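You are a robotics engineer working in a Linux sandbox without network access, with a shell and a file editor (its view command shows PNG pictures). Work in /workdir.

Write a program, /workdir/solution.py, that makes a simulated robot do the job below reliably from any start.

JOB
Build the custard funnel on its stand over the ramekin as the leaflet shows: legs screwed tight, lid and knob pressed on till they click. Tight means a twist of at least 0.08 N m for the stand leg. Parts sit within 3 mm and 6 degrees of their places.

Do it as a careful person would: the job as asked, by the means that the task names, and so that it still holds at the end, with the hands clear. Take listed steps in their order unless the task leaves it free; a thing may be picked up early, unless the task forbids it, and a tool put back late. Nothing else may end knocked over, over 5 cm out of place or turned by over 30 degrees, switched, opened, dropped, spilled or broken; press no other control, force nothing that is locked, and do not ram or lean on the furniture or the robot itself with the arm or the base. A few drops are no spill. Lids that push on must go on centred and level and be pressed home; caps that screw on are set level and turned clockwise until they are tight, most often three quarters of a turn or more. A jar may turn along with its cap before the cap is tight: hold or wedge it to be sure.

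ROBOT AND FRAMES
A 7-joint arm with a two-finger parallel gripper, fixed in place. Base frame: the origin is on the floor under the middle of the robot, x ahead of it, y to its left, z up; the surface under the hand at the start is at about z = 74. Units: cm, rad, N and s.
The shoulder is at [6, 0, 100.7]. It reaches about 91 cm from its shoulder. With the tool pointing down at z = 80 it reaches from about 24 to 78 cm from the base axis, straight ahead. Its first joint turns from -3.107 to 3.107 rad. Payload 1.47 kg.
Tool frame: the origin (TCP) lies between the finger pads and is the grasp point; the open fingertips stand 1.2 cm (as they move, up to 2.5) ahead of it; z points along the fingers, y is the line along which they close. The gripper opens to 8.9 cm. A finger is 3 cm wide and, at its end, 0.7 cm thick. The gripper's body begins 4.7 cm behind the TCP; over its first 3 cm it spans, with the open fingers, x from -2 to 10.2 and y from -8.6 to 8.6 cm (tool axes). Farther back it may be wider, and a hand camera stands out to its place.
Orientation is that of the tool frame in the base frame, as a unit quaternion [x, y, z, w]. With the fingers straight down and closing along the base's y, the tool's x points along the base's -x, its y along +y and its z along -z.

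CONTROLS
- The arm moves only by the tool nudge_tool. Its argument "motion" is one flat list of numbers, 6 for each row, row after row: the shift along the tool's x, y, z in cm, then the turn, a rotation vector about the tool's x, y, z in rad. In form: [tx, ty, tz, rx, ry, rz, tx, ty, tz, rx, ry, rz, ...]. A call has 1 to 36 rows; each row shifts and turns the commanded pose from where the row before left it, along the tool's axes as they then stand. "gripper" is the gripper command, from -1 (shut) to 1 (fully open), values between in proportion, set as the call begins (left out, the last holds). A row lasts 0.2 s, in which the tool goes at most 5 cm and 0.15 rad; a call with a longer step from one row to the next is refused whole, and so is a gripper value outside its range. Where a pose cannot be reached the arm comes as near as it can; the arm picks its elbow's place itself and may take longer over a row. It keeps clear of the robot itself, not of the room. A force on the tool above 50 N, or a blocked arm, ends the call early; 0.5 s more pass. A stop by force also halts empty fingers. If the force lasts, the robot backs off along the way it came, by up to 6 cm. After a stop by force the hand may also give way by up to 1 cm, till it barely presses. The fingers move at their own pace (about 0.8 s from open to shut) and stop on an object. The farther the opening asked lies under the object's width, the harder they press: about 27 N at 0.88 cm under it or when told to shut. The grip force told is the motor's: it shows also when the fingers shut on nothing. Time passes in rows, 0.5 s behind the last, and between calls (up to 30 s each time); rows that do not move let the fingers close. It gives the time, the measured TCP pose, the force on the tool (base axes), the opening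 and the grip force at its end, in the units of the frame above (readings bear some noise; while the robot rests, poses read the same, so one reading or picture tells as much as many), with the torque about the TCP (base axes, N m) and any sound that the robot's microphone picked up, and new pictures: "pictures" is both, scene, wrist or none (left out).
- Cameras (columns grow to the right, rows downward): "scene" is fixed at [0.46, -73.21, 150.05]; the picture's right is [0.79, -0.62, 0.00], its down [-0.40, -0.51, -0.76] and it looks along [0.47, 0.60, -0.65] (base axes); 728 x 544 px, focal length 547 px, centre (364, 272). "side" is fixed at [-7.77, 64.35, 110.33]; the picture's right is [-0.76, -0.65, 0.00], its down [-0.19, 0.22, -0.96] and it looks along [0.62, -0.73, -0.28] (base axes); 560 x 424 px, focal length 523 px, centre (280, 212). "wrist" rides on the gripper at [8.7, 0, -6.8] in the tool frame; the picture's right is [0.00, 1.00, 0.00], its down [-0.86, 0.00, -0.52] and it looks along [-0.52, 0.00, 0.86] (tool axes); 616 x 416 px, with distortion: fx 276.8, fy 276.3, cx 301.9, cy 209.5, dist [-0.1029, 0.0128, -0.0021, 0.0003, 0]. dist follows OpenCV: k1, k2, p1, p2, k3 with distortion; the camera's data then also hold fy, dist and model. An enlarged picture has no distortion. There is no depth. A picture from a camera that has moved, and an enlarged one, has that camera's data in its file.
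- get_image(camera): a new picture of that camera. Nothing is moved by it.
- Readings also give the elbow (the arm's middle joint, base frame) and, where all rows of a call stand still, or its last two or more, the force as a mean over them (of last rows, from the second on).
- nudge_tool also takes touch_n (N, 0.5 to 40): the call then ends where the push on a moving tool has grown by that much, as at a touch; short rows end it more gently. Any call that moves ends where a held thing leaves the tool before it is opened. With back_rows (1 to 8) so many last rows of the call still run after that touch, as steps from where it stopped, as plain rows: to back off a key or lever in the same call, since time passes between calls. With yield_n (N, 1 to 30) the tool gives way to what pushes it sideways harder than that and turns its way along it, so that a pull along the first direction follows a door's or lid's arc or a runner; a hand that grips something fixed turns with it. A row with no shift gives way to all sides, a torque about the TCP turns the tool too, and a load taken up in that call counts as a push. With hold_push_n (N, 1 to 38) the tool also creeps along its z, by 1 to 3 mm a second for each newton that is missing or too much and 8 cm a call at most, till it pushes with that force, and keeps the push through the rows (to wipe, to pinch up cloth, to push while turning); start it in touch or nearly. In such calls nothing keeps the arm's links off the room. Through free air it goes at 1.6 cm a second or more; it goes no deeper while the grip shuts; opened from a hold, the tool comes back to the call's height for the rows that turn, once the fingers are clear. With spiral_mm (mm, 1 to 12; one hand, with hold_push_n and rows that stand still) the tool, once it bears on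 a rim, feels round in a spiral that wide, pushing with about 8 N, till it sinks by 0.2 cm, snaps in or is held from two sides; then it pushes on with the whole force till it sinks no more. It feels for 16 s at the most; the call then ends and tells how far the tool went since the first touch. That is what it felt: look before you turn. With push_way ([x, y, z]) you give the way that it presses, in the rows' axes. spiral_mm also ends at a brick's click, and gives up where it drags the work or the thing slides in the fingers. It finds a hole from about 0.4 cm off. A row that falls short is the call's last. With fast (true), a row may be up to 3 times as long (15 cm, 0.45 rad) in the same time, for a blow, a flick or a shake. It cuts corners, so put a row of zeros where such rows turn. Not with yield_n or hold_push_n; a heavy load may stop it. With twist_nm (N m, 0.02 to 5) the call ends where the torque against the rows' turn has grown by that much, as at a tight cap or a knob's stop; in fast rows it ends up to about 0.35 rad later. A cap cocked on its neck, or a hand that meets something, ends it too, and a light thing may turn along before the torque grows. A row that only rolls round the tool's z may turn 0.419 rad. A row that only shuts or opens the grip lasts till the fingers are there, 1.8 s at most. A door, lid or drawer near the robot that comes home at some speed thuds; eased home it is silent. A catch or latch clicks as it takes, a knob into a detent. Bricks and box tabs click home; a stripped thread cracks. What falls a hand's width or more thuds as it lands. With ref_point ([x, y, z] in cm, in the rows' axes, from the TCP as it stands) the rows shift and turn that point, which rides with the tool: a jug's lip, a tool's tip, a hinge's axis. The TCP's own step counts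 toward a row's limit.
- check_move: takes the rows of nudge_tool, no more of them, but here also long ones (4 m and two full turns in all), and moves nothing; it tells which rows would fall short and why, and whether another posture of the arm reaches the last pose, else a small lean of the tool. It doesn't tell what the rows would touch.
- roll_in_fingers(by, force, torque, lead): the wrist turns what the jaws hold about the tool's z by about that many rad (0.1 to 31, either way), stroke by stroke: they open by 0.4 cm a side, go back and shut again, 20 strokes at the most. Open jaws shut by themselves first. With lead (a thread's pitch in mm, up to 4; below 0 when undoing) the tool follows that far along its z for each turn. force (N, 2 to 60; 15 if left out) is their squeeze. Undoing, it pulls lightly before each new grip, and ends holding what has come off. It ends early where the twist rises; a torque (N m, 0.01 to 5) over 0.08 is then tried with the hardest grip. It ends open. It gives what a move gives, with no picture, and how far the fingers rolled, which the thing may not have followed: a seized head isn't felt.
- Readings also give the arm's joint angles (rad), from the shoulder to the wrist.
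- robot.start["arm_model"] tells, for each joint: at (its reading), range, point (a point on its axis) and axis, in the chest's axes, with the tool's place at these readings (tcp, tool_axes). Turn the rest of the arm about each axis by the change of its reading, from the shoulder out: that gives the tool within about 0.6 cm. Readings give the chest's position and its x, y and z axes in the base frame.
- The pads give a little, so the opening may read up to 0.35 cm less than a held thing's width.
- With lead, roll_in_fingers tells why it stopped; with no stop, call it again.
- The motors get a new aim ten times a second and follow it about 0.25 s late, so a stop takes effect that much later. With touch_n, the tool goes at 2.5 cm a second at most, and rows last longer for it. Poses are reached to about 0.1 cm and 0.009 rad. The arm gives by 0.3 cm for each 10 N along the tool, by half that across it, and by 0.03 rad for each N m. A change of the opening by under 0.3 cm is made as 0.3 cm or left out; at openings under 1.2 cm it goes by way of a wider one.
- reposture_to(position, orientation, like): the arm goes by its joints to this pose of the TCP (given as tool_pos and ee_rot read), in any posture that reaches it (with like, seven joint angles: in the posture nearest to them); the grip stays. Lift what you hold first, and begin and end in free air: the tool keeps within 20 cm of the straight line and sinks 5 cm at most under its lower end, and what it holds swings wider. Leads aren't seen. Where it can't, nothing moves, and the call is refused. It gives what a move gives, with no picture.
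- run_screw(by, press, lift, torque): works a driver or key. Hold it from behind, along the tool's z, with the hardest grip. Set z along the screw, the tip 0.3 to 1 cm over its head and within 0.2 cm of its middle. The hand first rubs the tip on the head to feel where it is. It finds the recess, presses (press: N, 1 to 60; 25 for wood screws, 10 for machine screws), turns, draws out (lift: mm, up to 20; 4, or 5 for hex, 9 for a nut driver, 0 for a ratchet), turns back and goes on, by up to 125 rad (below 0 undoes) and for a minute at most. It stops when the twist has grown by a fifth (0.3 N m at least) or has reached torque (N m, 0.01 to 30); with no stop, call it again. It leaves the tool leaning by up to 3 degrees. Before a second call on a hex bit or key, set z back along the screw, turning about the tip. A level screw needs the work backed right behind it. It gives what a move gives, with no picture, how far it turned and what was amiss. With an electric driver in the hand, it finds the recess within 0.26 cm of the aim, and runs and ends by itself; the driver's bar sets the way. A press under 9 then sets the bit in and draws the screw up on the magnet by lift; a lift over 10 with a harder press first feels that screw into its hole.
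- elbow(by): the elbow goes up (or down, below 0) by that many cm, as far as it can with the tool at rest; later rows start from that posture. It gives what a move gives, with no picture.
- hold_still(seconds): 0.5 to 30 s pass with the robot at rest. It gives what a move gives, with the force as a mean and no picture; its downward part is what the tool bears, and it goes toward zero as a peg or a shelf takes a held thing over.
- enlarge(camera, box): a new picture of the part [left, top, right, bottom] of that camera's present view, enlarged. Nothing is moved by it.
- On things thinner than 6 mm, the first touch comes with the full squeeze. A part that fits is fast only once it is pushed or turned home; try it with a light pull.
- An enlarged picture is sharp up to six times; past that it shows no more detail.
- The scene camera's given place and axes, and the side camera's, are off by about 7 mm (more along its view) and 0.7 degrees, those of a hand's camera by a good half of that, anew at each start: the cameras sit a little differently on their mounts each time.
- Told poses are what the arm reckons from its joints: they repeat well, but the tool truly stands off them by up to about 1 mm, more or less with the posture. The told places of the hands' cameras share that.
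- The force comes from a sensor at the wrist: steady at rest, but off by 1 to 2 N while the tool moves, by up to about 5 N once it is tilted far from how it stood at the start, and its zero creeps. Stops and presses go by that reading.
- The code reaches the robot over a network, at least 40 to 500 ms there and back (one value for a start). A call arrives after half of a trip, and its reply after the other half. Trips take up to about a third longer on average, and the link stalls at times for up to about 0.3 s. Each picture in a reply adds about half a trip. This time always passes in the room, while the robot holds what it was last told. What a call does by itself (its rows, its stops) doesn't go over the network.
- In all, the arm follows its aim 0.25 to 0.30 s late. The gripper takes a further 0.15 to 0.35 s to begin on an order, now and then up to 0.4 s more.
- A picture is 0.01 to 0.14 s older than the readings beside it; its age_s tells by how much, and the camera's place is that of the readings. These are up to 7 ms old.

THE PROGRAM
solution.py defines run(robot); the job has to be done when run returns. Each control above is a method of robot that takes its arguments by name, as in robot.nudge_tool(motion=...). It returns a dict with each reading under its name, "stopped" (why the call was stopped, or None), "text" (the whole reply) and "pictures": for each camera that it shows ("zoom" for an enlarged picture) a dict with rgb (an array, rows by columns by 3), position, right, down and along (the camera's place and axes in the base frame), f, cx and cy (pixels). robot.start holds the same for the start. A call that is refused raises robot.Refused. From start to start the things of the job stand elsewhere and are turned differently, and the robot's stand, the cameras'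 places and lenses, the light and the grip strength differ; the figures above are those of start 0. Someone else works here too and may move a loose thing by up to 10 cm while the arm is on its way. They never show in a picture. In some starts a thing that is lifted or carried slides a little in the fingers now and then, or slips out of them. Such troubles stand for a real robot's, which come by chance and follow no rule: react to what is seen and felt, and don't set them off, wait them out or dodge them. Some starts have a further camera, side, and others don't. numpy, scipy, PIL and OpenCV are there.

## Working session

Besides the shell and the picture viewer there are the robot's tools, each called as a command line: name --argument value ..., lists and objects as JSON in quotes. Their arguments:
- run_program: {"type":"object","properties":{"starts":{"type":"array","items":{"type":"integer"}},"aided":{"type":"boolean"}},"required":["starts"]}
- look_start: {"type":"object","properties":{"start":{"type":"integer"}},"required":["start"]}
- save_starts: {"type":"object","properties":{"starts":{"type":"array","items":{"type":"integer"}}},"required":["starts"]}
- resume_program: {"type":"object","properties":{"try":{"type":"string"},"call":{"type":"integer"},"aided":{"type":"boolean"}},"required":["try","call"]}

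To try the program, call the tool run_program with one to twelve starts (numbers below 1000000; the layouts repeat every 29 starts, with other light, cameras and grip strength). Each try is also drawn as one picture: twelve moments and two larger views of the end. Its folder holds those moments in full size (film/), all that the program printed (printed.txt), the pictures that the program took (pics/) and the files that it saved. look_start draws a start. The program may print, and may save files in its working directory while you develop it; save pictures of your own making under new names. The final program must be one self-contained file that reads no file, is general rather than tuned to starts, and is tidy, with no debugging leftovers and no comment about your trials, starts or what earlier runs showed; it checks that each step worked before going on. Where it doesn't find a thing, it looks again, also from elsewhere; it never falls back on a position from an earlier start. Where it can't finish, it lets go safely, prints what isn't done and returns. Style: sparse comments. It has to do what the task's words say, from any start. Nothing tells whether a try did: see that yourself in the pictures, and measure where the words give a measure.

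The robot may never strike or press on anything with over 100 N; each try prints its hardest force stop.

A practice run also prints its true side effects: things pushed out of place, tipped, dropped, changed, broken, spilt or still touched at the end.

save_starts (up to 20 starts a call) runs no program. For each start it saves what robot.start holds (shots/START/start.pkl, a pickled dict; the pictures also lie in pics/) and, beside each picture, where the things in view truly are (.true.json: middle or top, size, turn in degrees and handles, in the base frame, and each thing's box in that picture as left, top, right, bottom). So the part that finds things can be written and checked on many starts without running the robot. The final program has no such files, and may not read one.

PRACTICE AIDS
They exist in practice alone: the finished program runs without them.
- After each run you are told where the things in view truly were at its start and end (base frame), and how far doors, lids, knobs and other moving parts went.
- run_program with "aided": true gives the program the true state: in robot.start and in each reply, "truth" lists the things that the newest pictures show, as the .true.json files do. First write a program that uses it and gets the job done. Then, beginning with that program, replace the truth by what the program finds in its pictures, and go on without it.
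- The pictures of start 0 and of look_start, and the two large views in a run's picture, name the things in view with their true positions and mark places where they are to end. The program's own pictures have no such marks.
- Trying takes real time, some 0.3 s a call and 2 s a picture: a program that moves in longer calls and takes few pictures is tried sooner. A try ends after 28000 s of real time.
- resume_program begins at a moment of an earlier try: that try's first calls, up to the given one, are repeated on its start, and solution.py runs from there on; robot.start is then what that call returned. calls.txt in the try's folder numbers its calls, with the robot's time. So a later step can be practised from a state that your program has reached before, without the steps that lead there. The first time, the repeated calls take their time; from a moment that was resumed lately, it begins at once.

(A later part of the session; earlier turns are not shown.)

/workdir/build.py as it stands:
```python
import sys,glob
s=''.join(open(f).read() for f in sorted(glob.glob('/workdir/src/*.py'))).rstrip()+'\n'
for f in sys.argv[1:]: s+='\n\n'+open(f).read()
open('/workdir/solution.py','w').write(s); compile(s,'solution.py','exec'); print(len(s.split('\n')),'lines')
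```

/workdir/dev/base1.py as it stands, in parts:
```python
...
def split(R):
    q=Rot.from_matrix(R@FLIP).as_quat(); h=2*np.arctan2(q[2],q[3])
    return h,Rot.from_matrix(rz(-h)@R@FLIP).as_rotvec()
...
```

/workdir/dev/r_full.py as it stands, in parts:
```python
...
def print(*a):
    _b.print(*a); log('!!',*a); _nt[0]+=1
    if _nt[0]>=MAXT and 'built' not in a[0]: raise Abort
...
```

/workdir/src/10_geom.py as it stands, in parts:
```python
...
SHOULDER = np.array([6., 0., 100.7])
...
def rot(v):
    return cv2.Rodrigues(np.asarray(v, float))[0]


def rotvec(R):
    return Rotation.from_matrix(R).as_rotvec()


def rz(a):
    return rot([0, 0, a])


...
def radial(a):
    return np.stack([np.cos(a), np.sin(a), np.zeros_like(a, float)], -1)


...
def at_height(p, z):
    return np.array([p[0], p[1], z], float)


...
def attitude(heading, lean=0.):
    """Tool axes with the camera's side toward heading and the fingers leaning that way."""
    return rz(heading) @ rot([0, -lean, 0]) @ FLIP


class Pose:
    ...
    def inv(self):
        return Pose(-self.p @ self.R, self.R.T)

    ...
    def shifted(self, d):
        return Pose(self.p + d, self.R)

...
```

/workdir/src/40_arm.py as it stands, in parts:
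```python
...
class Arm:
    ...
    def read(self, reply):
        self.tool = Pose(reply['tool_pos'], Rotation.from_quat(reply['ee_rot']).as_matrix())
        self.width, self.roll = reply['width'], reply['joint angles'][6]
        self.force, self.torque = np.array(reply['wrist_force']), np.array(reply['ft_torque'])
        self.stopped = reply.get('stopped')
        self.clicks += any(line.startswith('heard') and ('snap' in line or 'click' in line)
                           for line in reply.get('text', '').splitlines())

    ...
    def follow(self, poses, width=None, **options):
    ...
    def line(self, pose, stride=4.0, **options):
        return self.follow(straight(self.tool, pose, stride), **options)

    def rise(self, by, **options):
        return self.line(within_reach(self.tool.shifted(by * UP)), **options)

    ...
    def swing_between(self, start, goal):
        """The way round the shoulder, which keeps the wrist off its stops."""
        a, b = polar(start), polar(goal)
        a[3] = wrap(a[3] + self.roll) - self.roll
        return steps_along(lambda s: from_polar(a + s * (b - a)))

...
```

```bash
cd /workdir && ls; ls dev; cat dev/hook.py dev/r_full.py dev/o.sh dev/load.py dev/t_state.py; ls tries 2>/dev/null | tail -20
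```

```text
build.py
dev
pics
runs
shots
solution.py
src
start0
summ.py
aid1.py
base0.py
base1.py
cal0.py
fix0.pkl
fix1.pkl
fix5.pkl
fixA.pkl
hook.py
load.py
mont.py
o.sh
prof.py
prof2.py
r_full.py
r_survey.py
resume.py
show.py
sub.py
t_plan.py
t_scan.py
t_state.py
track.py
vis0.py
x1.py
x2.py
# ---- dev harness
import pickle as _pk, builtins as _b, time as _time, traceback as _tb
np.set_printoptions(precision=2,suppress=True,linewidth=220)
_out=open('out.txt','w')
def log(*a): _b.print(*a,file=_out,flush=True)
class Spy:
    def __init__(s,robot,n=0):
        s.r=robot; s.start=robot.start; s.Refused=robot.Refused; s.n=n; s.rec=[]; s.last=robot.start; s.tag=''; s.T={}; s.see(robot.start)
    def see(s,d):
        new={}
        for t in d.get('truth') or []: new.setdefault(t['name'],[]).append(t)
        s.T.update(new)
    def __getattr__(s,name):
        def call(**k):
            d=getattr(s.r,name)(**k); s.n+=1; s.see(d)
            if 'tool_pos' in d: s.last=d
            for cam,p in (d.get('pictures') or {}).items():
                p['id']=f'{s.n:03d}_{cam}'
                s.rec.append(dict(id=p['id'],tag=s.tag,p=s.last['tool_pos'],q=s.last['ee_rot'],w=s.last['width'],truth=d.get('truth'),cam=k.get('camera')))
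            if name not in('get_image','enlarge'):
                extra=[l for l in d['text'].split('\n') if l.split(':')[0] not in ('clock','tool_pos','ee_rot','wrist_force','ft_torque','width','grasp_force','joint angles','elbow','chest position','chest axes',"joints allow a turn about the tool's z of")]
                o={a:b for a,b in k.items() if a!='motion'}
                log(f"  #{s.n} t{d.get('clock')} n{len(k.get('motion',[]))//6}",o or '',np.array(d.get('tool_pos',0)),'F',np.array(d.get('wrist_force',0)),'Mz',d.get('ft_torque',[0]*3)[2],'w',d.get('width'),'j',np.array(d.get('joint angles',[0]*7))[[2,4,5,6]],extra or '')
            return d
        return call
    def save(s): _pk.dump(s.rec,open('log.pkl','wb'))
# ---- dev: traced run
_N={'stand foot':'foot','orange ramekin':'ramekin','stand ring':'ring','steel funnel':'funnel','plunger':'plunger','strainer disc':'strainer','coil spring':'spring','spring collar':'collar','finger bar':'bar','stand leg':'leg','funnel lid':'lid','plunger knob':'knob'}
_R={v:k for k,v in _N.items()}
_spy=None
_nt=[0]; MAXT=7
class Abort(BaseException): pass
def print(*a):
    _b.print(*a); log('!!',*a); _nt[0]+=1
    if _nt[0]>=MAXT and 'built' not in a[0]: raise Abort
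def _kind(t): return next((k for k,s in SHAPES.items() if s is t.shape),None)
def _err(t):
    k=_kind(t); T=_spy.T.get(_R.get(k))
    if not T: return ''
    m=t.middle+(t.pose.R@[0.93,0,0]*0 if k=='ring' else 0)
    u=min(T,key=lambda u:norm(np.array(u['centre'])-m)); c=np.array(u['centre'])
    if k=='ring': c=c-0.93*radial(np.radians(u['yaw']+90))
    return 'err %s tilt %.1f/%s'%(m-c,np.degrees(t.pose.tilt),u['tilt'])
_settle=settle
def settle(thing,*a,**k):
    r,t=_settle(thing,*a,**k)
    if _spy.tag.startswith('check_grip'): return r,t
    log('     settle',_kind(t),'%.2f'%r,t.middle,'by',t.middle-thing.middle,_err(t)); return r,t
def _trace(cls,name,show=lambda s,r:''):
    f=getattr(cls,name)
    def g(s,*a,**k):
        t0=_time.process_time(); old=_spy.tag; _spy.tag=name+' '+(a[0] if a and isinstance(a[0],str) else '')
        if name in('mount',): log('==',name,a[0],'call',_spy.n); _save(s,a[0])
        try: r=f(s,*a,**k)
        finally: _spy.tag=old
        log('   >',name,*[x for x in a if isinstance(x,(str,float,int))],show(s,r),'cpu %.1f'%(_time.process_time()-t0)); return r
    setattr(cls,name,g)
def _state(s):
    P=lambda t:(t.pose.p.round(4).tolist(),rotvec(t.pose.R).round(6).tolist())
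    return dict(fix=(s.arm.fix.p.tolist(),rotvec(s.arm.fix.R).tolist()),loose={n:P(t) for n,t in s.loose.items()},stand={n:P(t) for n,t in s.stand.items()},
        holders={n:P(t) for n,t in s.holders.items()},trays=[P(t) for t in s.trays],leaflet=s.leaflet and P(s.leaflet),n=_spy.n)
_states={}
def _save(s,name): _states[name]=_state(s); _pk.dump(_states,open('states.pkl','wb'))
def _load(s,d):
    Q=lambda p:Pose(p[0],rot(p[1]))
    s.arm.fix=Q(d['fix']); s.trays=[Thing(TRAY,Q(p)) for p in d['trays']]; s.leaflet=d['leaflet'] and Thing(LEAFLET,Q(d['leaflet']))
    s.loose={n:Thing(SHAPES[kind_of(n)],Q(p)) for n,p in d['loose'].items()}; s.stand={n:Thing(SHAPES[kind_of(n)],Q(p)) for n,p in d['stand'].items()}
    s.holders={n:Thing(HOLDERS[kind_of(n)],Q(p)) for n,p in d['holders'].items()}
for _n in ('mount','fetch','examine','set_down','lower','screw','start_thread','press','search_stand','look_around','sweep','calibrate'): _trace(Builder,_n)
_cg=Builder.check_grip
def _check(s,name):
    a=s.held.moved(s.arm.tool); _cg(s,name); b=s.held.moved(s.arm.tool); return 'by %s %s'%(b.middle-a.middle,_err(b))
Builder.check_grip=_check; _trace(Builder,'check_grip',lambda s,r:r)
_trace(Builder,'inspect',lambda s,r:r)
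_trace(Builder,'line_up',lambda s,r:np.array(r))
_trace(Builder,'survey',lambda s,r:'fix %s %s '%(s.arm.fix.p,np.degrees(rotvec(s.arm.fix.R)))+' '.join('%s %s'%(n,t.middle) for n,t in s.loose.items() if n in('lid','ramekin','strainer','knob','spring')))
_trace(Builder,'choose_hold',lambda s,r:'cost %.2f lean %.2f head %.2f open %.1f contact %s'%(r.cost,lean_of(r.tool),polar(r.tool)[3],r.opening,r.contact))
_rate=rate; _last=[0]
def rate(*a,**k): _last[0]=_rate(*a,**k); return _last[0]
_trace(Builder,'track_stand',lambda s,r:'%s %.2f %s %.1f %s'%(r,_last[0],s.stand[s.anchor].middle,np.degrees(s.stand[s.anchor].pose.yaw),_err(s.stand[s.anchor])))
_run=run; RESUME=None; ONLY=None
def run(robot):
    global _spy,STEPS
    _spy=Spy(robot,RESUME['n'] if RESUME else 0)
    if RESUME:
        Builder.survey=lambda s:_load(s,RESUME); STEPS=[n for n in STEPS if n not in RESUME['stand']]
    if ONLY: STEPS=[n for n in STEPS if n in ONLY]
    try: _run(_spy)
    except Abort: pass
    except Exception: log(_tb.format_exc()); _b.print('CRASH')
    finally: _spy.save()
#!/bin/bash
# compact log view: o.sh RUN from to
sed -n "${2:-1},${3:-\$}p" /workdir/runs/$1/out.txt | sed -E "s/ j \[[^]]*\]//; s/'push_way': \[[^]]*\], //; s/; the commanded pose.*//; s/the force on the tool changed by as much as was asked/touch/; s/'gripper': (-?[0-9]\.[0-9]{1,2})[0-9]*/g\1/; s/ +/ /g; s/\[ /[/g; s/ \]/]/g" | cut -c1-${W:-190}
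import sys, glob, json, pickle, os
for _f in sorted(glob.glob('/workdir/src/*.py')):
    exec(compile(open(_f).read(),_f,'exec'))
np.set_printoptions(precision=3,suppress=True,linewidth=200)
from PIL import Image
def loadpic(path):
    d=json.load(open(path+'.json')); d={k:(np.array(v) if isinstance(v,list) else v) for k,v in d.items()}
    d['rgb']=np.array(Image.open(path+'.png').convert('RGB')); return d
def montage(ims,cols,out='/workdir/pics/m.png',scale=1):
    ims=[cv2.resize(i,None,fx=scale,fy=scale,interpolation=cv2.INTER_AREA) if scale!=1 else i for i in ims]
    h=max(i.shape[0] for i in ims); w=max(i.shape[1] for i in ims); rows=(len(ims)+cols-1)//cols
    W=np.zeros((h*rows,w*cols,3),np.uint8)
    for k,i in enumerate(ims): W[k//cols*h:k//cols*h+i.shape[0],k%cols*w:k%cols*w+i.shape[1]]=i
    Image.fromarray(W).save(out)
def draw(shot,things,im=None,col=(0,255,0),covers=(),k=1):
    im=cv2.resize(shot.rgb,None,fx=k,fy=k,interpolation=cv2.INTER_CUBIC) if im is None else im
    if not isinstance(things,list): things=[things]
    for t in things:
        P,T,_=shot.outline([t],covers)
        for u,v in (shot.project(P)+0.5)*k-0.5: cv2.circle(im,(int(round(u*4)),int(round(v*4))),2,col,-1,cv2.LINE_AA,2)
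    return im
NAMES={'stand foot':'foot','orange ramekin':'ramekin','stand ring':'ring','steel funnel':'funnel','plunger':'plunger','strainer disc':'strainer','coil spring':'spring','spring collar':'collar','finger bar':'bar','stand leg':'leg','funnel lid':'lid','plunger knob':'knob'}
def tpose(t):
    n=NAMES[t['name']]; y=np.radians(t['yaw']); p=np.array([*t['centre'][:2],t['foot_top_z'][0]])
    if n in('foot','ring'): y+=PI/2
    if n=='ring': p=p-0.93*radial(y)
    return Pose(p,rz(y))
def shot_truth(s):
    T={}
    for f in glob.glob(f'/workdir/shots/{s}/pics/*.true.json'):
        d=json.load(open(f)); d=d if isinstance(d,list) else d.get('things',d)
        for t in d:
            if not any(np.allclose(u['centre'],t['centre']) for u in T.get(t['name'],[])): T.setdefault(t['name'],[]).append(t)
    return T
def loadrun(d):
    d='/workdir/runs/'+d; R=pickle.load(open(d+'/log.pkl','rb'))
    fs=[f[:-4] for f in sorted(glob.glob(d+'/pics/*.png'),key=lambda f:int(os.path.basename(f).split('_')[0])) if not os.path.basename(f).startswith('000_')]
    fs=fs[len(fs)-len(R):]
    for r,f in zip(R,fs): r['file']=f; r['tool']=Pose(r['p'],Rotation.from_quat(r['q']).as_matrix())
    return R
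def recshot(r,fix=Pose()):
    if 'pic' not in r: r['pic']=loadpic(r['file'])
    f=Thing(Shape(*[box(*b) for b in hand_boxes(r['w'])[:9]+0.06*np.array([-1,1]*3)]),r['tool'])
    return Shot(r['pic'],fix,[f]) if r['cam']=='wrist' else Shot(r['pic'])
exec(open('/workdir/dev/load.py').read())
import time
def bench(run,key):
    d=pickle.load(open(f'/workdir/runs/{run}/states.pkl','rb'))[key]
    s=Planner.__new__(Planner); s.held=None
    Q=lambda p:Pose(p[0],rot(p[1]))
    s.trays=[Thing(TRAY,Q(p)) for p in d['trays']]; s.leaflet=d['leaflet'] and Thing(LEAFLET,Q(d['leaflet']))
    s.loose={n:Thing(SHAPES[kind_of(n)],Q(p)) for n,p in d['loose'].items()}; s.stand={n:Thing(SHAPES[kind_of(n)],Q(p)) for n,p in d['stand'].items()}
    s.holders={n:Thing(HOLDERS[kind_of(n)],Q(p)) for n,p in d['holders'].items()}
    return s
def upto(b,last):
    for name in STEPS:
        if name==last: break
        b.loose.pop(name,None); b.stand[name]=Thing(SHAPES[kind_of(name)],b.seat(name,0))
if __name__=='__main__':
  for run,name in (('018_start3','spring'),('018_start8','knob')):
    b=bench(run,name); upto(b,name); print(b.foot.middle, {n:t.middle for n,t in b.loose.items()},[ (t.middle,np.degrees(t.pose.yaw)) for t in b.trays])
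    try:
        h=b.choose_hold(name,b.loose[name]); print(h.cost,lean_of(h.tool),polar(h.tool),h.opening,h.contact); print(b.placings(name,h.tool.inv@tidy(name,b.loose[name].pose))[:2])
    except Trouble as e: print(e)
```

```bash
cd /workdir && ls runs | tail -30; for r in 62 64; do echo == $r; sed -n 1,40p runs/020_start$r/out.txt | cut -c1-210; done
```

```text
012_start8
012_start9
013_start19
013_start3
014_start0
015_start0
016_start0
017_start0
018_start3
018_start8
019_start30
019_start32
019_start37
019_start38
019_start42
019_start43
019_start45
019_start48
020_start30
020_start45
020_start48
020_start58
020_start60
020_start62
020_start63
020_start64
020_start65
020_start68
020_start69
020_start70
== 62
  #2 t1.1 n1  [ 46.02  -4.93 109.05] F [ 0.1 -0.1  0. ] Mz -0.01 w 8.87 j [1.01 0.64 1.69 2.44] 
  #4 t9.3 n28  [ 52.58   6.1  108.98] F [0.  0.4 0.5] Mz -0.03 w 8.87 j [ 0.72  0.5   0.93 -0.37] 
  #6 t11.6 n7  [ 51.05 -13.48 108.95] F [-0.1  0.5  0.4] Mz -0.03 w 8.87 j [ 0.58  0.37  0.89 -0.27] 
  #8 t13.8 n7  [ 42.21 -29.92 109.03] F [0.2 0.5 0.4] Mz -0.04 w 8.87 j [ 0.44  0.27  0.86 -0.21] 
  #10 t16.1 n7  [ 26.91 -42.03 108.88] F [0.  0.4 0.1] Mz -0.02 w 8.87 j [ 0.28  0.16  0.85 -0.12] 
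   > sweep -0.4899573262537283  cpu 0.1
  #12 t21.7 n8  [ 26.23 -24.01 102.06] F [-0.2  0.   0. ] Mz 0.0 w 8.87 j [ 0.29  0.17  1.32 -0.46] 
  #14 t24.0 n7  [ 38.94 -11.94  93.95] F [ 0.  -0.3  0.4] Mz 0.0 w 8.87 j [ 0.68  0.34  1.07 -0.05] 
  #16 t28.7 n19  [ 34.3  -23.68  93.94] F [ 0.   0.2 -0.1] Mz -0.01 w 8.87 j [ 0.16  0.06  1.02 -2.27] 
  #18 t30.8 n6  [ 25.67 -15.22 102.05] F [-0.1 -0.1  0.1] Mz 0.0 w 8.87 j [ 0.13  0.09  1.42 -2.29] 
  #20 t38.7 n35  [ 41.67 -21.92 102.05] F [ 0.1  0.1 -0.3] Mz -0.01 w 8.87 j [1.14 0.69 1.5  1.55] 
  #22 t41.0 n7  [ 29.58 -13.21  93.92] F [ 0.2 -0.1 -0.1] Mz 0.01 w 8.87 j [0.86 0.77 1.49 1.43] 
   > calibrate  cpu 1.0
   > survey fix [-0.18  0.18 -0.69] [0.19 0.28 0.1 ] lid [ 30.21 -57.92  76.1 ] ramekin [28.67 -0.32 77.3 ] strainer [ 40.93 -37.1   76.66] knob [ 27.67 -47.52  76.4 ] spring [ 38.17 -58.97  76.48] cpu 24.9
== mount ramekin call 23
  #24 t64.9 n29 {'gripper': 1.0} [21.74 -9.81 94.21] F [0.3 0.1 0.2] Mz 0.0 w 8.87 j [ 0.04  0.6   1.62 -0.33] ["out of reach, approached as far as the arm can: row 16 (row 16: the arm would meet the robot's bo
  #26 t66.1 n11 {'gripper': 1.0} [21.67 -9.69 94.11] F [0.1 0.4 0.5] Mz -0.02 w 8.87 j [ 0.04  0.59  1.64 -0.32] ["out of reach, approached as far as the arm can: row 1 (row 1: the arm would meet the robot's bo
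     settle ramekin 0.63 [28.95 -0.19 77.49] by [0.28 0.13 0.19] err [-0.05 -0.09  0.19] tilt 0.3/0
     settle ramekin 0.63 [28.95 -0.2  77.49] by [ 0.03 -0.12  0.19] err [-0.05 -0.1   0.19] tilt 0.2/0
     settle ramekin 0.13 [26.95 -2.3  77.31] by [0.03 0.02 0.01] err [-2.05 -2.2   0.01] tilt 3.7/0
     settle ramekin 0.63 [28.95 -0.2  77.49] by [-0. -0.  0.] err [-0.05 -0.1   0.19] tilt 0.2/0
   > examine ramekin 0  cpu 0.8
   > choose_hold ramekin cost 0.18 lean 0.00 head -0.45 open 3.0 contact [-0.    0.   -0.39] cpu 1.8
  #28 t70.2 n8 {'gripper': -0.3258426966292135} [21.7  -9.61 94.01] F [0.2 0.4 0.7] Mz -0.03 w 3.04 j [ 0.04  0.59  1.64 -0.33] ["out of reach, approached as far as the arm can: row 1 (row 1: the arm would meet
     settle ramekin 0.62 [28.95 -0.21 77.49] by [-0.   -0.01  0.  ] err [-0.05 -0.11  0.19] tilt 0.0/0
  #30 t71.4 n25 {'touch_n': 4} [21.7  -9.61 94.02] F [0.1 0.5 0.8] Mz -0.03 w 3.04 j [ 0.04  0.59  1.64 -0.33] ["out of reach, approached as far as the arm can: row 1 (row 1: the arm would meet the robot's body
  #31 t72.8 n1 {'gripper': -1.0} [21.7  -9.61 94.02] F [0.3 0.5 0.5] Mz -0.04 w 0.0 j [ 0.04  0.59  1.64 -0.33] ['mean force: [0.18, 0.51, 0.64]']
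!! ramekin: the fingers missed it
  #32 t74.3 n1 {'gripper': -0.3258426966292135} [21.7  -9.61 94.02] F [0.1 0.5 0.7] Mz -0.04 w 2.99 j [ 0.04  0.59  1.64 -0.33] ['mean force: [0.2, 0.52, 0.64]']
  #33 t75.4 n9  [21.72 -9.61 94.85] F [0.6 0.7 0.3] Mz -0.06 w 2.99 j [ 0.04  0.59  1.63 -0.33] ["out of reach, approached as far as the arm can: row 2 (row 2: the arm would meet the robot's body; short by 0.5 
  #34 t77.0 n11 {'gripper': 1.0} [21.72 -9.61 94.84] F [0.5 0.7 0.3] Mz -0.05 w 8.84 j [ 0.04  0.59  1.63 -0.33] ["out of reach, approached as far as the arm can: row 1 (row 1: the arm would meet the robot's bo
  #36 t78.2 n11 {'gripper': 1.0} [21.72 -9.61 94.84] F [0.4 0.7 0.4] Mz -0.05 w 8.84 j [ 0.04  0.59  1.63 -0.33] ["out of reach, approached as far as the arm can: row 1 (row 1: the arm would meet the robot's bo
     settle ramekin 0.63 [28.95 -0.2  77.5 ] by [-0.   -0.    0.01] err [-0.05 -0.1   0.2 ] tilt 0.2/0
     settle ramekin 0.63 [28.95 -0.19 77.49] by [-0.   -0.24  0.19] err [-0.05 -0.09  0.19] tilt 0.2/0
     settle ramekin 0.13 [26.98 -2.2  77.31] by [0.03 0.   0.01] err [-2.02 -2.1   0.01] tilt 3.9/0
     settle ramekin 0.63 [28.94 -0.2  77.5 ] by [-0.  0.  0.] err [-0.06 -0.1   0.2 ] tilt 0.2/0
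   > examine ramekin 0  cpu 0.7
   > choose_hold ramekin cost 0.17 lean 0.00 head -0.37 open 3.0 contact [-0.    0.   -0.39] cpu 1.6
  #38 t82.0 n8 {'gripper': -0.3258426966292135} [23.61 -7.39 90.75] F [0.3 0.3 0.4] Mz -0.01 w 2.99 j [ 0.45  0.78  1.61 -0.36] ["out of reach, approached as far as the arm can: row 4 (row 4: the arm would meet
     settle ramekin 0.61 [29.   -0.21 77.5 ] by [ 0.06 -0.01  0.  ] err [ 0.   -0.11  0.2 ] tilt 0.0/0
== 64
  #2 t1.1 n2  [ 46.22   0.07 109.01] F [ 0.   0.1 -0.3] Mz 0.0 w 8.88 j [-2.15  0.81  1.84  2.41] 
  #4 t9.0 n28  [ 52.3    7.91 109.  ] F [ 0.  -0.1 -0.2] Mz 0.02 w 8.88 j [-2.29  0.67  1.01 -0.48] 
  #6 t11.1 n7  [ 51.58 -11.79 108.95] F [0.  0.  0.1] Mz 0.02 w 8.88 j [-2.38  0.54  0.95 -0.4 ] 
  #8 t13.2 n7  [ 43.28 -28.58 109.01] F [ 0.4  0.3 -0.4] Mz -0.03 w 8.88 j [-2.5   0.41  0.91 -0.31] 
  #10 t15.2 n7  [ 28.43 -41.23 108.96] F [ 0.   0.1 -0.1] Mz 0.02 w 8.88 j [-2.65  0.31  0.88 -0.23] 
   > sweep -0.4521538622857756  cpu 0.1
  #12 t21.1 n9  [ 34.72 -22.77 101.84] F [ 0.2 -0.1 -0.2] Mz 0.01 w 8.88 j [-2.53  0.27  1.29 -0.5 ] 
  #14 t23.2 n7  [45.41 -8.95 94.07] F [ 0.1  0.2 -0.1] Mz 0.02 w 8.88 j [-2.12  0.36  1.07 -0.09] 
  #16 t27.7 n19  [ 42.46 -21.27  94.06] F [ 0.1  0.2 -0.2] Mz 0.01 w 8.88 j [-2.53  0.11  1.01 -2.29] 
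  #18 t29.6 n6  [ 32.81 -14.12 101.91] F [ 0.   0.1 -0.4] Mz 0.02 w 8.88 j [-2.7   0.28  1.36 -2.45] 
  #20 t37.3 n35  [ 49.77 -18.26 101.94] F [-0.2 -0.1  0.1] Mz 0.01 w 8.88 j [-1.87  0.89  1.66  1.46] 
  #22 t39.4 n7  [ 36.31 -11.58  94.03] F [ 0.2  0.  -0.2] Mz 0.02 w 8.88 j [-2.11  0.93  1.58  1.32] 
   > calibrate  cpu 0.9
   > survey fix [-0.14  0.36 -0.17] [-0.27  0.11  0.05] lid [ 28.66 -45.64  76.1 ] ramekin [27.26  3.77 77.3 ] strainer [ 31.55 -31.56  76.66] knob [ 28.61 -54.58  76.4 ] spring [ 37.63 -40.17  76.48] cpu 29.2
== mount ramekin call 23
  #24 t67.7 n30 {'gripper': 1.0} [22.56 -7.56 94.35] F [ 0.1 -0.2 -0.2] Mz 0.04 w 8.88 j [-3.06  0.74  1.83 -0.87] ["out of reach, approached as far as the arm can: row 18 (row 18: the arm would meet the robot'
  #26 t68.6 n9 {'gripper': 1.0} [22.56 -7.56 94.37] F [ 0.1  0.  -0.3] Mz 0.03 w 8.88 j [-3.06  0.74  1.83 -0.87] ["out of reach, approached as far as the arm can: row 1 (row 1: the arm would meet the robot's b
     settle ramekin 0.64 [27.54  3.82 77.49] by [0.28 0.04 0.19] err [-0.06 -0.08  0.19] tilt 0.4/0
     settle ramekin 0.64 [27.54  3.81 77.49] by [ 0.02 -0.21  0.19] err [-0.06 -0.09  0.19] tilt 0.4/0
     settle ramekin 0.05 [29.1   1.45 77.34] by [-0.16 -0.07  0.04] err [ 1.5  -2.45  0.04] tilt 7.1/0
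     settle ramekin 0.64 [27.54  3.81 77.5 ] by [ 0.   -0.    0.01] err [-0.06 -0.09  0.2 ] tilt 0.4/0
   > examine ramekin 0  cpu 0.8
   > choose_hold ramekin cost 0.14 lean 0.00 head 0.03 open 3.0 contact [-0.    0.   -0.39] cpu 1.4
  #28 t72.5 n11 {'gripper': -0.3258426966292135} [23.13 -5.05 92.56] F [ 0.   0.  -0.3] Mz 0.02 w 3.0 j [-2.89  0.82  1.95 -0.95] ["out of reach, approached as far as the arm can: row 3 (row 3: the arm would me
     settle ramekin 0.64 [27.52  3.78 77.5 ] by [-0.02 -0.03 -0.  ] err [-0.08 -0.12  0.2 ] tilt 0.0/0
  #30 t73.4 n27 {'touch_n': 4} [23.13 -5.05 92.56] F [-0.1 -0.1 -0.2] Mz 0.02 w 3.0 j [-2.89  0.82  1.95 -0.95] ["out of reach, approached as far as the arm can: row 1 (row 1: the arm would meet the robot's bod
  #31 t74.8 n1 {'gripper': -1.0} [23.13 -5.05 92.56] F [ 0.  -0.1 -0.2] Mz 0.02 w 0.0 j [-2.89  0.82  1.95 -0.95] ['mean force: [-0.09, -0.02, -0.16]']
!! ramekin: the fingers missed it
  #32 t76.0 n1 {'gripper': -0.3258426966292135} [23.13 -5.05 92.56] F [-0.1 -0.1 -0.1] Mz 0.02 w 3.0 j [-2.89  0.82  1.95 -0.95] ['mean force: [-0.09, -0.02, -0.15]']
  #33 t78.4 n9  [ 23.11  -5.07 101.56] F [ 0.1  0.  -0.4] Mz 0.01 w 3.0 j [-3.    0.73  1.98 -0.96] 
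  #34 t79.6 n8 {'gripper': 1.0} [21.74 -5.26 97.78] F [ 0.1  0.  -0.4] Mz 0.02 w 8.84 j [-3.06  0.72  2.07 -1.24] ["out of reach, approached as far as the arm can: row 3 (row 3: the arm would meet the robot's b
  #36 t80.5 n8 {'gripper': 1.0} [21.75 -5.25 97.8 ] F [ 0.1  0.  -0.3] Mz 0.02 w 8.84 j [-3.06  0.72  2.07 -1.24] ["out of reach, approached as far as the arm can: row 1 (row 1: the arm would meet the robot's b
     settle ramekin 0.65 [27.47  3.83 77.49] by [-0.07  0.03 -0.01] err [-0.13 -0.07  0.19] tilt 0.4/0
     settle ramekin 0.65 [27.48  3.83 77.49] by [-0.06  0.03  0.19] err [-0.12 -0.07  0.19] tilt 0.4/0
     settle ramekin 0.05 [29.34  6.15 76.37] by [-0.2   0.09 -0.03] err [ 1.74  2.25 -0.93] tilt 3.1/0
     settle ramekin 0.65 [27.47  3.83 77.5 ] by [-0.   -0.01  0.01] err [-0.13 -0.07  0.2 ] tilt 0.4/0
   > examine ramekin 0  cpu 0.6
   > choose_hold ramekin cost 0.12 lean 0.00 head -0.18 open 3.0 contact [-0.    0.   -0.39] cpu 1.1
  #38 t84.1 n8 {'gripper': -0.3258426966292135} [23.97  0.58 91.52] F [-0.1  0.2 -0.1] Mz 0.01 w 2.96 j [-2.62  0.92  2.05 -0.93] ["out of reach, approached as far as the arm can: row 4 (row 4: the arm would me
     settle ramekin 0.68 [27.58  3.83 77.5 ] by [ 0.11  0.01 -0.01] err [-0.02 -0.07  0.2 ] tilt 0.0/0
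```

```bash
cd /workdir && python3 -c "
import pickle
d=pickle.load(open('shots/0/start.pkl','rb'))
print(d.keys()); import pprint; pprint.pprint(d['arm_model']); print(d['text'])
"
```

```text
dict_keys(['stopped', 'text', 'clock', 'tool_pos', 'ee_rot', 'wrist_force', 'ft_torque', 'width', 'grasp_force', 'joint angles', 'elbow', 'chest position', 'chest axes', 'pictures', 'arm_model'])
{'at': [0.53774, 0.01676, 0.05969, 1.86541, -0.00122, 1.25891, -2.54434],
 'axis': [[0.0, 0.0, 1.0],
          [-0.5122, 0.8589, 0.0],
          [0.0144, 0.0086, 0.9999],
          [-0.5626, 0.8267, 0.001],
          [0.7868, 0.5358, -0.3064],
          [-0.5629, 0.8265, -0.0001],
          [0.0005, 0.0001, -1.0]],
 'point': [[6.0, 0.0, 0.0],
           [6.0, 0.0, 0.0],
           [6.42, 0.25, 29.3],
           [10.76, 3.2, 29.21],
           [39.68, 22.88, 26.09],
           [39.68, 22.88, 26.09],
           [45.96, 27.16, 16.39]],
 'range': [[-3.05433, 3.05433],
           [-2.02458, 2.05949],
           [-3.05433, 3.05433],
           [-0.05236, 3.15905],
           [-3.05433, 3.05433],
           [-1.65806, 3.10669],
           [-3.05433, 3.05433]],
 'slides': [False, False, False, False, False, False, False],
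 'tcp': [45.97, 27.17, 1.41],
 'tool_axes': [[-1.0, -0.0007, -0.0005],
               [-0.0007, 1.0, 0.0001],
               [0.0005, 0.0001, -1.0]]}
clock: 0.0
tool_pos: [45.96, 27.21, 102.1]
ee_rot: [-0.001, 1.0, 0.0, 0.0]
wrist_force: [0.0, 0.0, 0.0]
ft_torque: [0.0, 0.0, 0.0]
width: 8.87
grasp_force: 0.1
joint angles: [0.538, 0.017, 0.059, 1.866, -0.002, 1.258, -2.545]
elbow: [10.8, 3.19, 129.92]
chest position: [0.0, 0.03, 100.71]
chest axes: [[1.0, 0.0004, 0.0], [-0.0004, 1.0, 0.0], [0.0, 0.0, 1.0]]
```

```bash
cd /workdir && cat > dev/x3.py <<'EOF'
def run(robot):
    arm=Arm(robot)
    def J(tag,r): print(tag,r['clock'],np.round(r['joint angles'],2),r['elbow'],r['tool_pos'],[l for l in r['text'].split('\n') if l.split(':')[0] not in ('clock','tool_pos','ee_rot','wrist_force','ft_torque','width','grasp_force','joint angles','elbow','chest position','chest axes')])
    J('start',robot.start)
    r=robot.elbow(by=25); arm.read(r); J('elbow',r)
    r=robot.elbow(by=25); arm.read(r); J('elbow',r)
    arm.rise(7)
    goal=Pose(at_height(SHOULDER+44*radial(0.),110),attitude(0.))
    r=robot.reposture_to(position=goal.p.tolist(),orientation=Rotation.from_matrix(goal.R).as_quat().tolist(),like=[0,0,0,1.8,0,1.3,0]); arm.read(r); J('repost',r)
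    for h in (2.1,-2.1,0):
        arm.follow(arm.swing_between(arm.tool,Pose(at_height(SHOULDER+30*radial(0.),105),attitude(h))))
        J('turn',robot.hold_still(seconds=0.5))
        r=robot.elbow(by=25); arm.read(r); J('elbow',r)
    arm.line(goal)
    import re
    for az in (0,-0.8):
      for lean in (0,-0.3,0.3):
        for z in (77,85,94,102,110):
          out=[]
          for h in (0,0.8,1.57,2.1,2.6):
            a=Pose(at_height(SHOULDER+38*radial(az),z),rz(az)@rot([0,-lean,0])@attitude(h))
            path=[arm.tool,a]+[a.shifted(-d*radial(az)) for d in range(6,30)]
            rows=[np.r_[a.inv(b.p), rotvec(a.R.T @ b.R)] for a,b in zip(path,path[1:])]
            t=robot.check_move(motion=np.ravel(rows).tolist())['text']
            if (az,lean,z,h)==(0,0,77,0): print(t)
            m=re.search(r'row (\d+)',t)
            k=int(m.group(1)) if m else 99
            out.append('%d%s'%(38-(k+4),'b' if 'body' in t[:200] else 'j' if 'joint' in t[:200] else '?'))
          print(az,lean,z,out)
EOF
python3 build.py dev/x3.py
```

```text
1558 lines
```

run_program --starts '[64]' --aided true

```text
start 64: the program ran to its end; ended at 41 s after 165 calls; force stops 0; side effects: none; picture: runs/021_start64/film.png
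truly, at the start (base frame, cm): stand foot middle [41.8, -15.9, 75.1], turned -95.0 degrees; orange ramekin middle [27.6, 3.9, 77.3], turned 113.0 degrees; stand ring middle [38.3, 19.4, 76.3], turned -93.0 degrees; steel funnel middle [44.0, 3.8, 80.8], turned -93.0 degrees; plunger middle [51.1, -33.4, 82.4], turned -92.0 degrees; strainer disc middle [31.7, -31.6, 76.6], turned -77.0 degrees; coil spring middle [37.9, -39.9, 76.5], turned 52.0 degrees; spring collar middle [50.7, -46.4, 76.1], turned -92.0 degrees; finger bar middle [42.3, -44.2, 76.2], turned -92.0 degrees; stand leg middle [52.6, 23.6, 82.7], turned -93.0 degrees; stand leg middle [52.2, 17.6, 82.7], turned -93.0 degrees; stand leg middle [51.9, 11.7, 82.7], turned -93.0 degrees; funnel lid middle [29.1, -45.6, 76.1], turned 96.0 degrees; plunger knob middle [29.1, -54.4, 76.4], turned 122.0 degrees; funnel stand board middle [40.4, 12.8, 76.7], turned -93.0 degrees; funnel leaflet middle [69.4, -13.3, 87.3], turned -91.0 degrees
truly, at the end (base frame, cm): stand foot middle [41.8, -15.9, 75.1], turned -95.0 degrees; orange ramekin middle [27.6, 3.9, 77.3], turned 113.0 degrees; stand ring middle [38.3, 19.4, 76.3], turned -93.0 degrees; steel funnel middle [44.0, 3.8, 80.8], turned -93.0 degrees; plunger middle [51.1, -33.4, 82.4], turned -92.0 degrees; strainer disc middle [31.7, -31.6, 76.6], turned -77.0 degrees; coil spring middle [37.9, -39.9, 76.5], turned 52.0 degrees; spring collar middle [50.7, -46.4, 76.1], turned -92.0 degrees; finger bar middle [42.3, -44.2, 76.2], turned -92.0 degrees; stand leg middle [52.6, 23.6, 82.7], turned -93.0 degrees; stand leg middle [52.2, 17.6, 82.7], turned -93.0 degrees; stand leg middle [51.9, 11.7, 82.7], turned -93.0 degrees; funnel lid middle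 [29.1, -45.6, 76.1], turned 96.0 degrees; plunger knob middle [29.1, -54.4, 76.4], turned 122.0 degrees; funnel leaflet middle [69.4, -13.3, 87.3], turned -91.0 degrees; funnel stand board middle [40.4, 12.8, 76.7], turned -93.0 degrees
.0, 127.32] [35.99, -0.03, 105.06] ['mean force: [0.01, 0.14, -0.19]']
elbow 14.4 [ 0.3  -0.64 -0.22  2.35 -0.13  1.42 -1.95] [-6.4, -5.0, 127.32] [35.99, -0.03, 105.06] ['out of reach, approached as far as the arm can: row 1']
turn 23.1 [-0.74 -0.74  0.52  2.34  0.34  1.48  1.73] [-4.42, 12.88, 125.4] [35.98, -0.02, 105.07] ['mean force: [0.0, 0.16, -0.05]']
elbow 24.2 [-0.43 -0.66  0.31  2.35  0.19  1.43  1.89] [-6.01, 7.2, 127.0] [35.98, -0.04, 105.02] ['out of reach, approached as far as the arm can: row 1']
turn 29.7 [ 0.08 -0.62 -0.06  2.35 -0.03  1.41  0.04] [-6.71, -1.3, 127.6] [35.97, -0.04, 105.03] ['mean force: [0.0, 0.26, -0.13]']
elbow 30.6 [ 0.08 -0.62 -0.06  2.35 -0.03  1.41  0.04] [-6.71, -1.3, 127.6] [35.97, -0.04, 105.03] ['out of reach, approached as far as the arm can: row 1']
would fall short: row 17, 18, 19, 20, 21, 22, 23, 24, 25 (row 17: joint 4 at its end (1 is at the shoulder); short by 1.0 cm and 0.0 rad; no clear posture reaches the last pose from here; it does with the tool turned by [0.0, 0.524, 0.0] rad about the base axes)
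0 0 77 ['17j', '17j', '17j', '17j', '17j']
0 0 85 ['12j', '12j', '15b', '12j', '14b']
0 0 94 ['12b', '12b', '15b', '14b', '14b']
0 0 102 ['-65?', '10b', '12b', '12b', '10b']
0 0 110 ['-65?', '-65?', '-65?', '-65?', '-65?']
0 -0.3 77 ['10b', '12b', '13b', '13b', '11b']
0 -0.3 85 ['9b', '11b', '13b', '12b', '11b']
0 -0.3 94 ['9b', '11b', '13b', '12b', '11b']
0 -0.3 102 ['-65?', '10b', '12b', '12b', '10b']
0 -0.3 110 ['-65?', '-65?', '-65?', '-65?', '-65?']
0 0.3 77 ['19b', '19b', '19b', '19b', '19b']
0 0.3 85 ['22j', '22j', '22j', '22j', '22j']
0 0.3 94 ['15b', '14b', '16b', '15b', '16b']
0 0.3 102 ['-65?', '11b', '13b', '13b', '11b']
0 0.3 110 ['-65?', '-65?', '-65?', '-65?', '-65?']
-0.8 0 77 ['17j', '17j', '17j', '17j', '17j']
-0.8 0 85 ['12j', '12j', '15b', '12j', '14b']
-0.8 0 94 ['12b', '11b', '16b', '14b', '14b']
-0.8 0 102 ['-65?', '11b', '13b', '12b', '10b']
-0.8 0 110 ['-65?', '-65?', '-65?', '-65?', '-65?']
-0.8 -0.3 77 ['10b', '12b', '13b', '12b', '12b']
-0.8 -0.3 85 ['9b', '11b', '13b', '11b', '11b']
-0.8 -0.3 94 ['9b', '11b', '13b', '12b', '10b']
-0.8 -0.3 102 ['-65?', '11b', '12b', '12b', '10b']
-0.8 -0.3 110 ['-65?', '-65?', '-65?', '-65?', '-65?']
-0.8 0.3 77 ['19b', '19b', '20b', '20b', '19b']
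-0.8 0.3 85 ['22j', '22j', '22j', '22j', '22j']
-0.8 0.3 94 ['15b', '14b', '17b', '15b', '16b']
-0.8 0.3 102 ['-65?', '11b', '15b', '13b', '10b']
-0.8 0.3 110 ['-65?', '-65?', '-65?', '-65?', '-65?']
```

```bash
cd /workdir && head -12 runs/021_start64/printed.txt | cut -c1-250; grep -h "out of reach" runs/020_start*/out.txt | sed -E 's/.*(#[0-9]+ t[0-9.]+ n[0-9]+).*\] F.*j (\[[^]]*\]).*out of reach, approached as far as the arm can: (.{0,110}).*/\1 \2 \3/' | head -5; grep -c "out of reach" runs/0[12]*_start*/out.txt | grep -v ":0"; grep -h "out of reach" runs/020_start6[24]/out.txt | head -3 | cut -c150-600
```

```text
start 0.0 [ 1.48  1.08 -2.08  2.06  0.89  1.72  2.37] [12.78, 24.08, 116.91] [46.24, 0.1, 102.23] []
elbow 1.7 [ 2.27  0.37 -2.38  2.14  0.26  1.28  2.92] [4.31, 7.62, 129.4] [46.25, 0.06, 102.21] ['out of reach, approached as far as the arm can: row 1']
elbow 2.8 [ 2.52  0.3  -2.59  2.14  0.16  1.26  3.  ] [3.89, 4.8, 129.98] [46.23, 0.07, 102.23] ['out of reach, approached as far as the arm can: row 1']
repost 8.1 [ 0.06 -0.12 -0.05  1.79 -0.01  1.47  0.  ] [7.6, -0.21, 130.41] [50.02, 0.08, 109.97] []
turn 13.6 [ 0.3  -0.64 -0.22  2.35 -0.13  1.42 -1.95] [-6.4, -5.0, 127.32] [35.99, -0.03, 105.06] ['mean force: [0.01, 0.14, -0.19]']
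elbow 14.4 [ 0.3  -0.64 -0.22  2.35 -0.13  1.42 -1.95] [-6.4, -5.0, 127.32] [35.99, -0.03, 105.06] ['out of reach, approached as far as the arm can: row 1']
turn 23.1 [-0.74 -0.74  0.52  2.34  0.34  1.48  1.73] [-4.42, 12.88, 125.4] [35.98, -0.02, 105.07] ['mean force: [0.0, 0.16, -0.05]']
elbow 24.2 [-0.43 -0.66  0.31  2.35  0.19  1.43  1.89] [-6.01, 7.2, 127.0] [35.98, -0.04, 105.02] ['out of reach, approached as far as the arm can: row 1']
turn 29.7 [ 0.08 -0.62 -0.06  2.35 -0.03  1.41  0.04] [-6.71, -1.3, 127.6] [35.97, -0.04, 105.03] ['mean force: [0.0, 0.26, -0.13]']
elbow 30.6 [ 0.08 -0.62 -0.06  2.35 -0.03  1.41  0.04] [-6.71, -1.3, 127.6] [35.97, -0.04, 105.03] ['out of reach, approached as far as the arm can: row 1']
would fall short: row 17, 18, 19, 20, 21, 22, 23, 24, 25 (row 17: joint 4 at its end (1 is at the shoulder); short by 1.0 cm and 0.0 rad; no clear posture reaches the last pose from here; it does with the tool turned by [0.0, 0.524, 0.0] rad about th
0 0 77 ['17j', '17j', '17j', '17j', '17j']
#24 t64.9 n29 [ 0.04  0.6   1.62 -0.33] row 16 (row 16: the arm would meet the robot's body; short by 0.6 cm and 0.122 rad)"]
#26 t66.1 n11 [ 0.04  0.59  1.64 -0.32] row 1 (row 1: the arm would meet the robot's body; short by 0.8 cm and 0.035 rad)"]
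#28 t70.2 n8 [ 0.04  0.59  1.64 -0.33] row 1 (row 1: the arm would meet the robot's body; short by 0.8 cm and 0.035 rad)"]
#30 t71.4 n25 [ 0.04  0.59  1.64 -0.33] row 1 (row 1: the arm would meet the robot's body; short by 0.9 cm and 0.052 rad)"]
#33 t75.4 n9 [ 0.04  0.59  1.63 -0.33] row 2 (row 2: the arm would meet the robot's body; short by 0.5 cm and 0.0 rad)"]
runs/011_start0/out.txt:3
runs/012_start12/out.txt:1
runs/012_start3/out.txt:1
runs/012_start8/out.txt:1
runs/012_start9/out.txt:1
runs/014_start0/out.txt:18
runs/015_start0/out.txt:19
runs/020_start62/out.txt:23
runs/020_start63/out.txt:2
runs/020_start64/out.txt:10
runs/020_start65/out.txt:2
runs/020_start70/out.txt:2
he arm can: row 16 (row 16: the arm would meet the robot's body; short by 0.6 cm and 0.122 rad)"]
 the arm can: row 1 (row 1: the arm would meet the robot's body; short by 0.8 cm and 0.035 rad)"]
ached as far as the arm can: row 1 (row 1: the arm would meet the robot's body; short by 0.8 cm and 0.035 rad)"]
```

View /workdir/runs/020_start62/film.png

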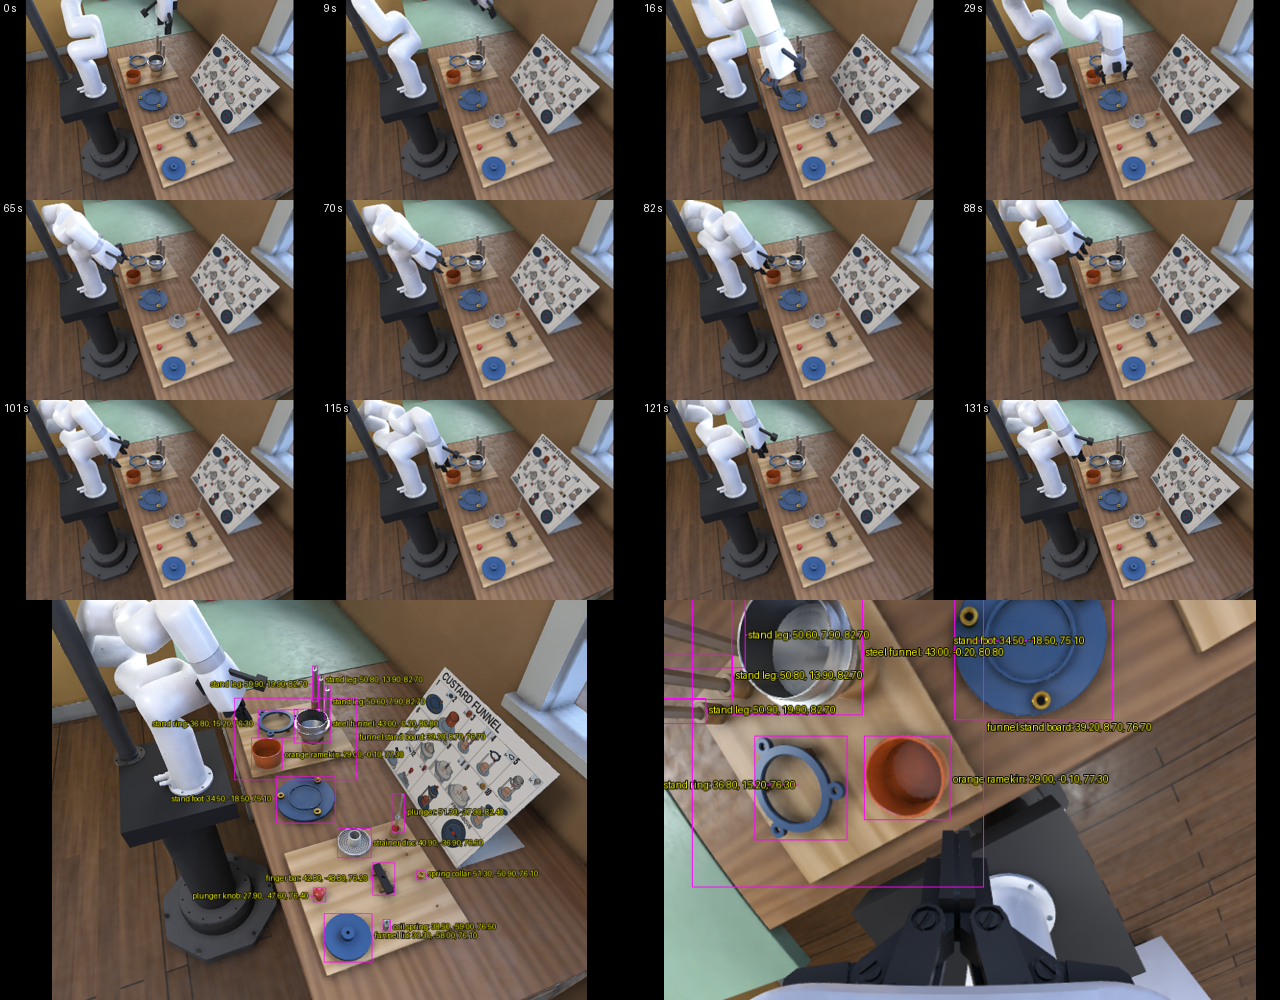

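```bash
cd /workdir && python3 - <<'EOF'
import re,glob,numpy as np
np.set_printoptions(precision=2,suppress=True)
for f in sorted(glob.glob('runs/020_start*/out.txt')):
    J=np.array([[float(x) for x in m.group(1).split()] for m in re.finditer(r' j \[([^\]]*)\]',open(f).read())])
    print(f[5:16],'first',J[0],'j3 range',J[:,0].min(),J[:,0].max(),'late',J[60:,0].min(),J[60:,0].max(),'j5',abs(J[60:,1]).max(),np.quantile(abs(J[:,1]),0.8).round(2),'j7',abs(J[:,3]).max())
EOF
```

```text
020_start30 first [-1.1  -0.47  1.56 -2.52] j3 range -1.1 1.61 late -0.11 1.61 j5 0.7 0.18 j7 2.55
020_start45 first [-0.02  0.    1.45  2.6 ] j3 range -0.51 0.5 late -0.51 0.5 j5 0.42 0.08 j7 2.6
020_start48 first [-0.9  -0.58  1.67 -2.54] j3 range -0.9 0.64 late -0.82 0.64 j5 0.61 0.23 j7 2.54
020_start58 first [0.01 0.   1.47 1.92] j3 range -0.55 0.52 late -0.55 0.52 j5 0.35 0.09 j7 2.64
020_start60 first [-0.53 -0.14  1.45 -2.51] j3 range -0.66 0.34 late -0.47 0.34 j5 0.29 0.13 j7 2.51Traceback (most recent call last):
  File "<stdin>", line 5, in <module>
    return umr_minimum(a, axis, None, out, keepdims, initial, where)
ValueError: zero-size array to reduction operation minimum which has no identity
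```

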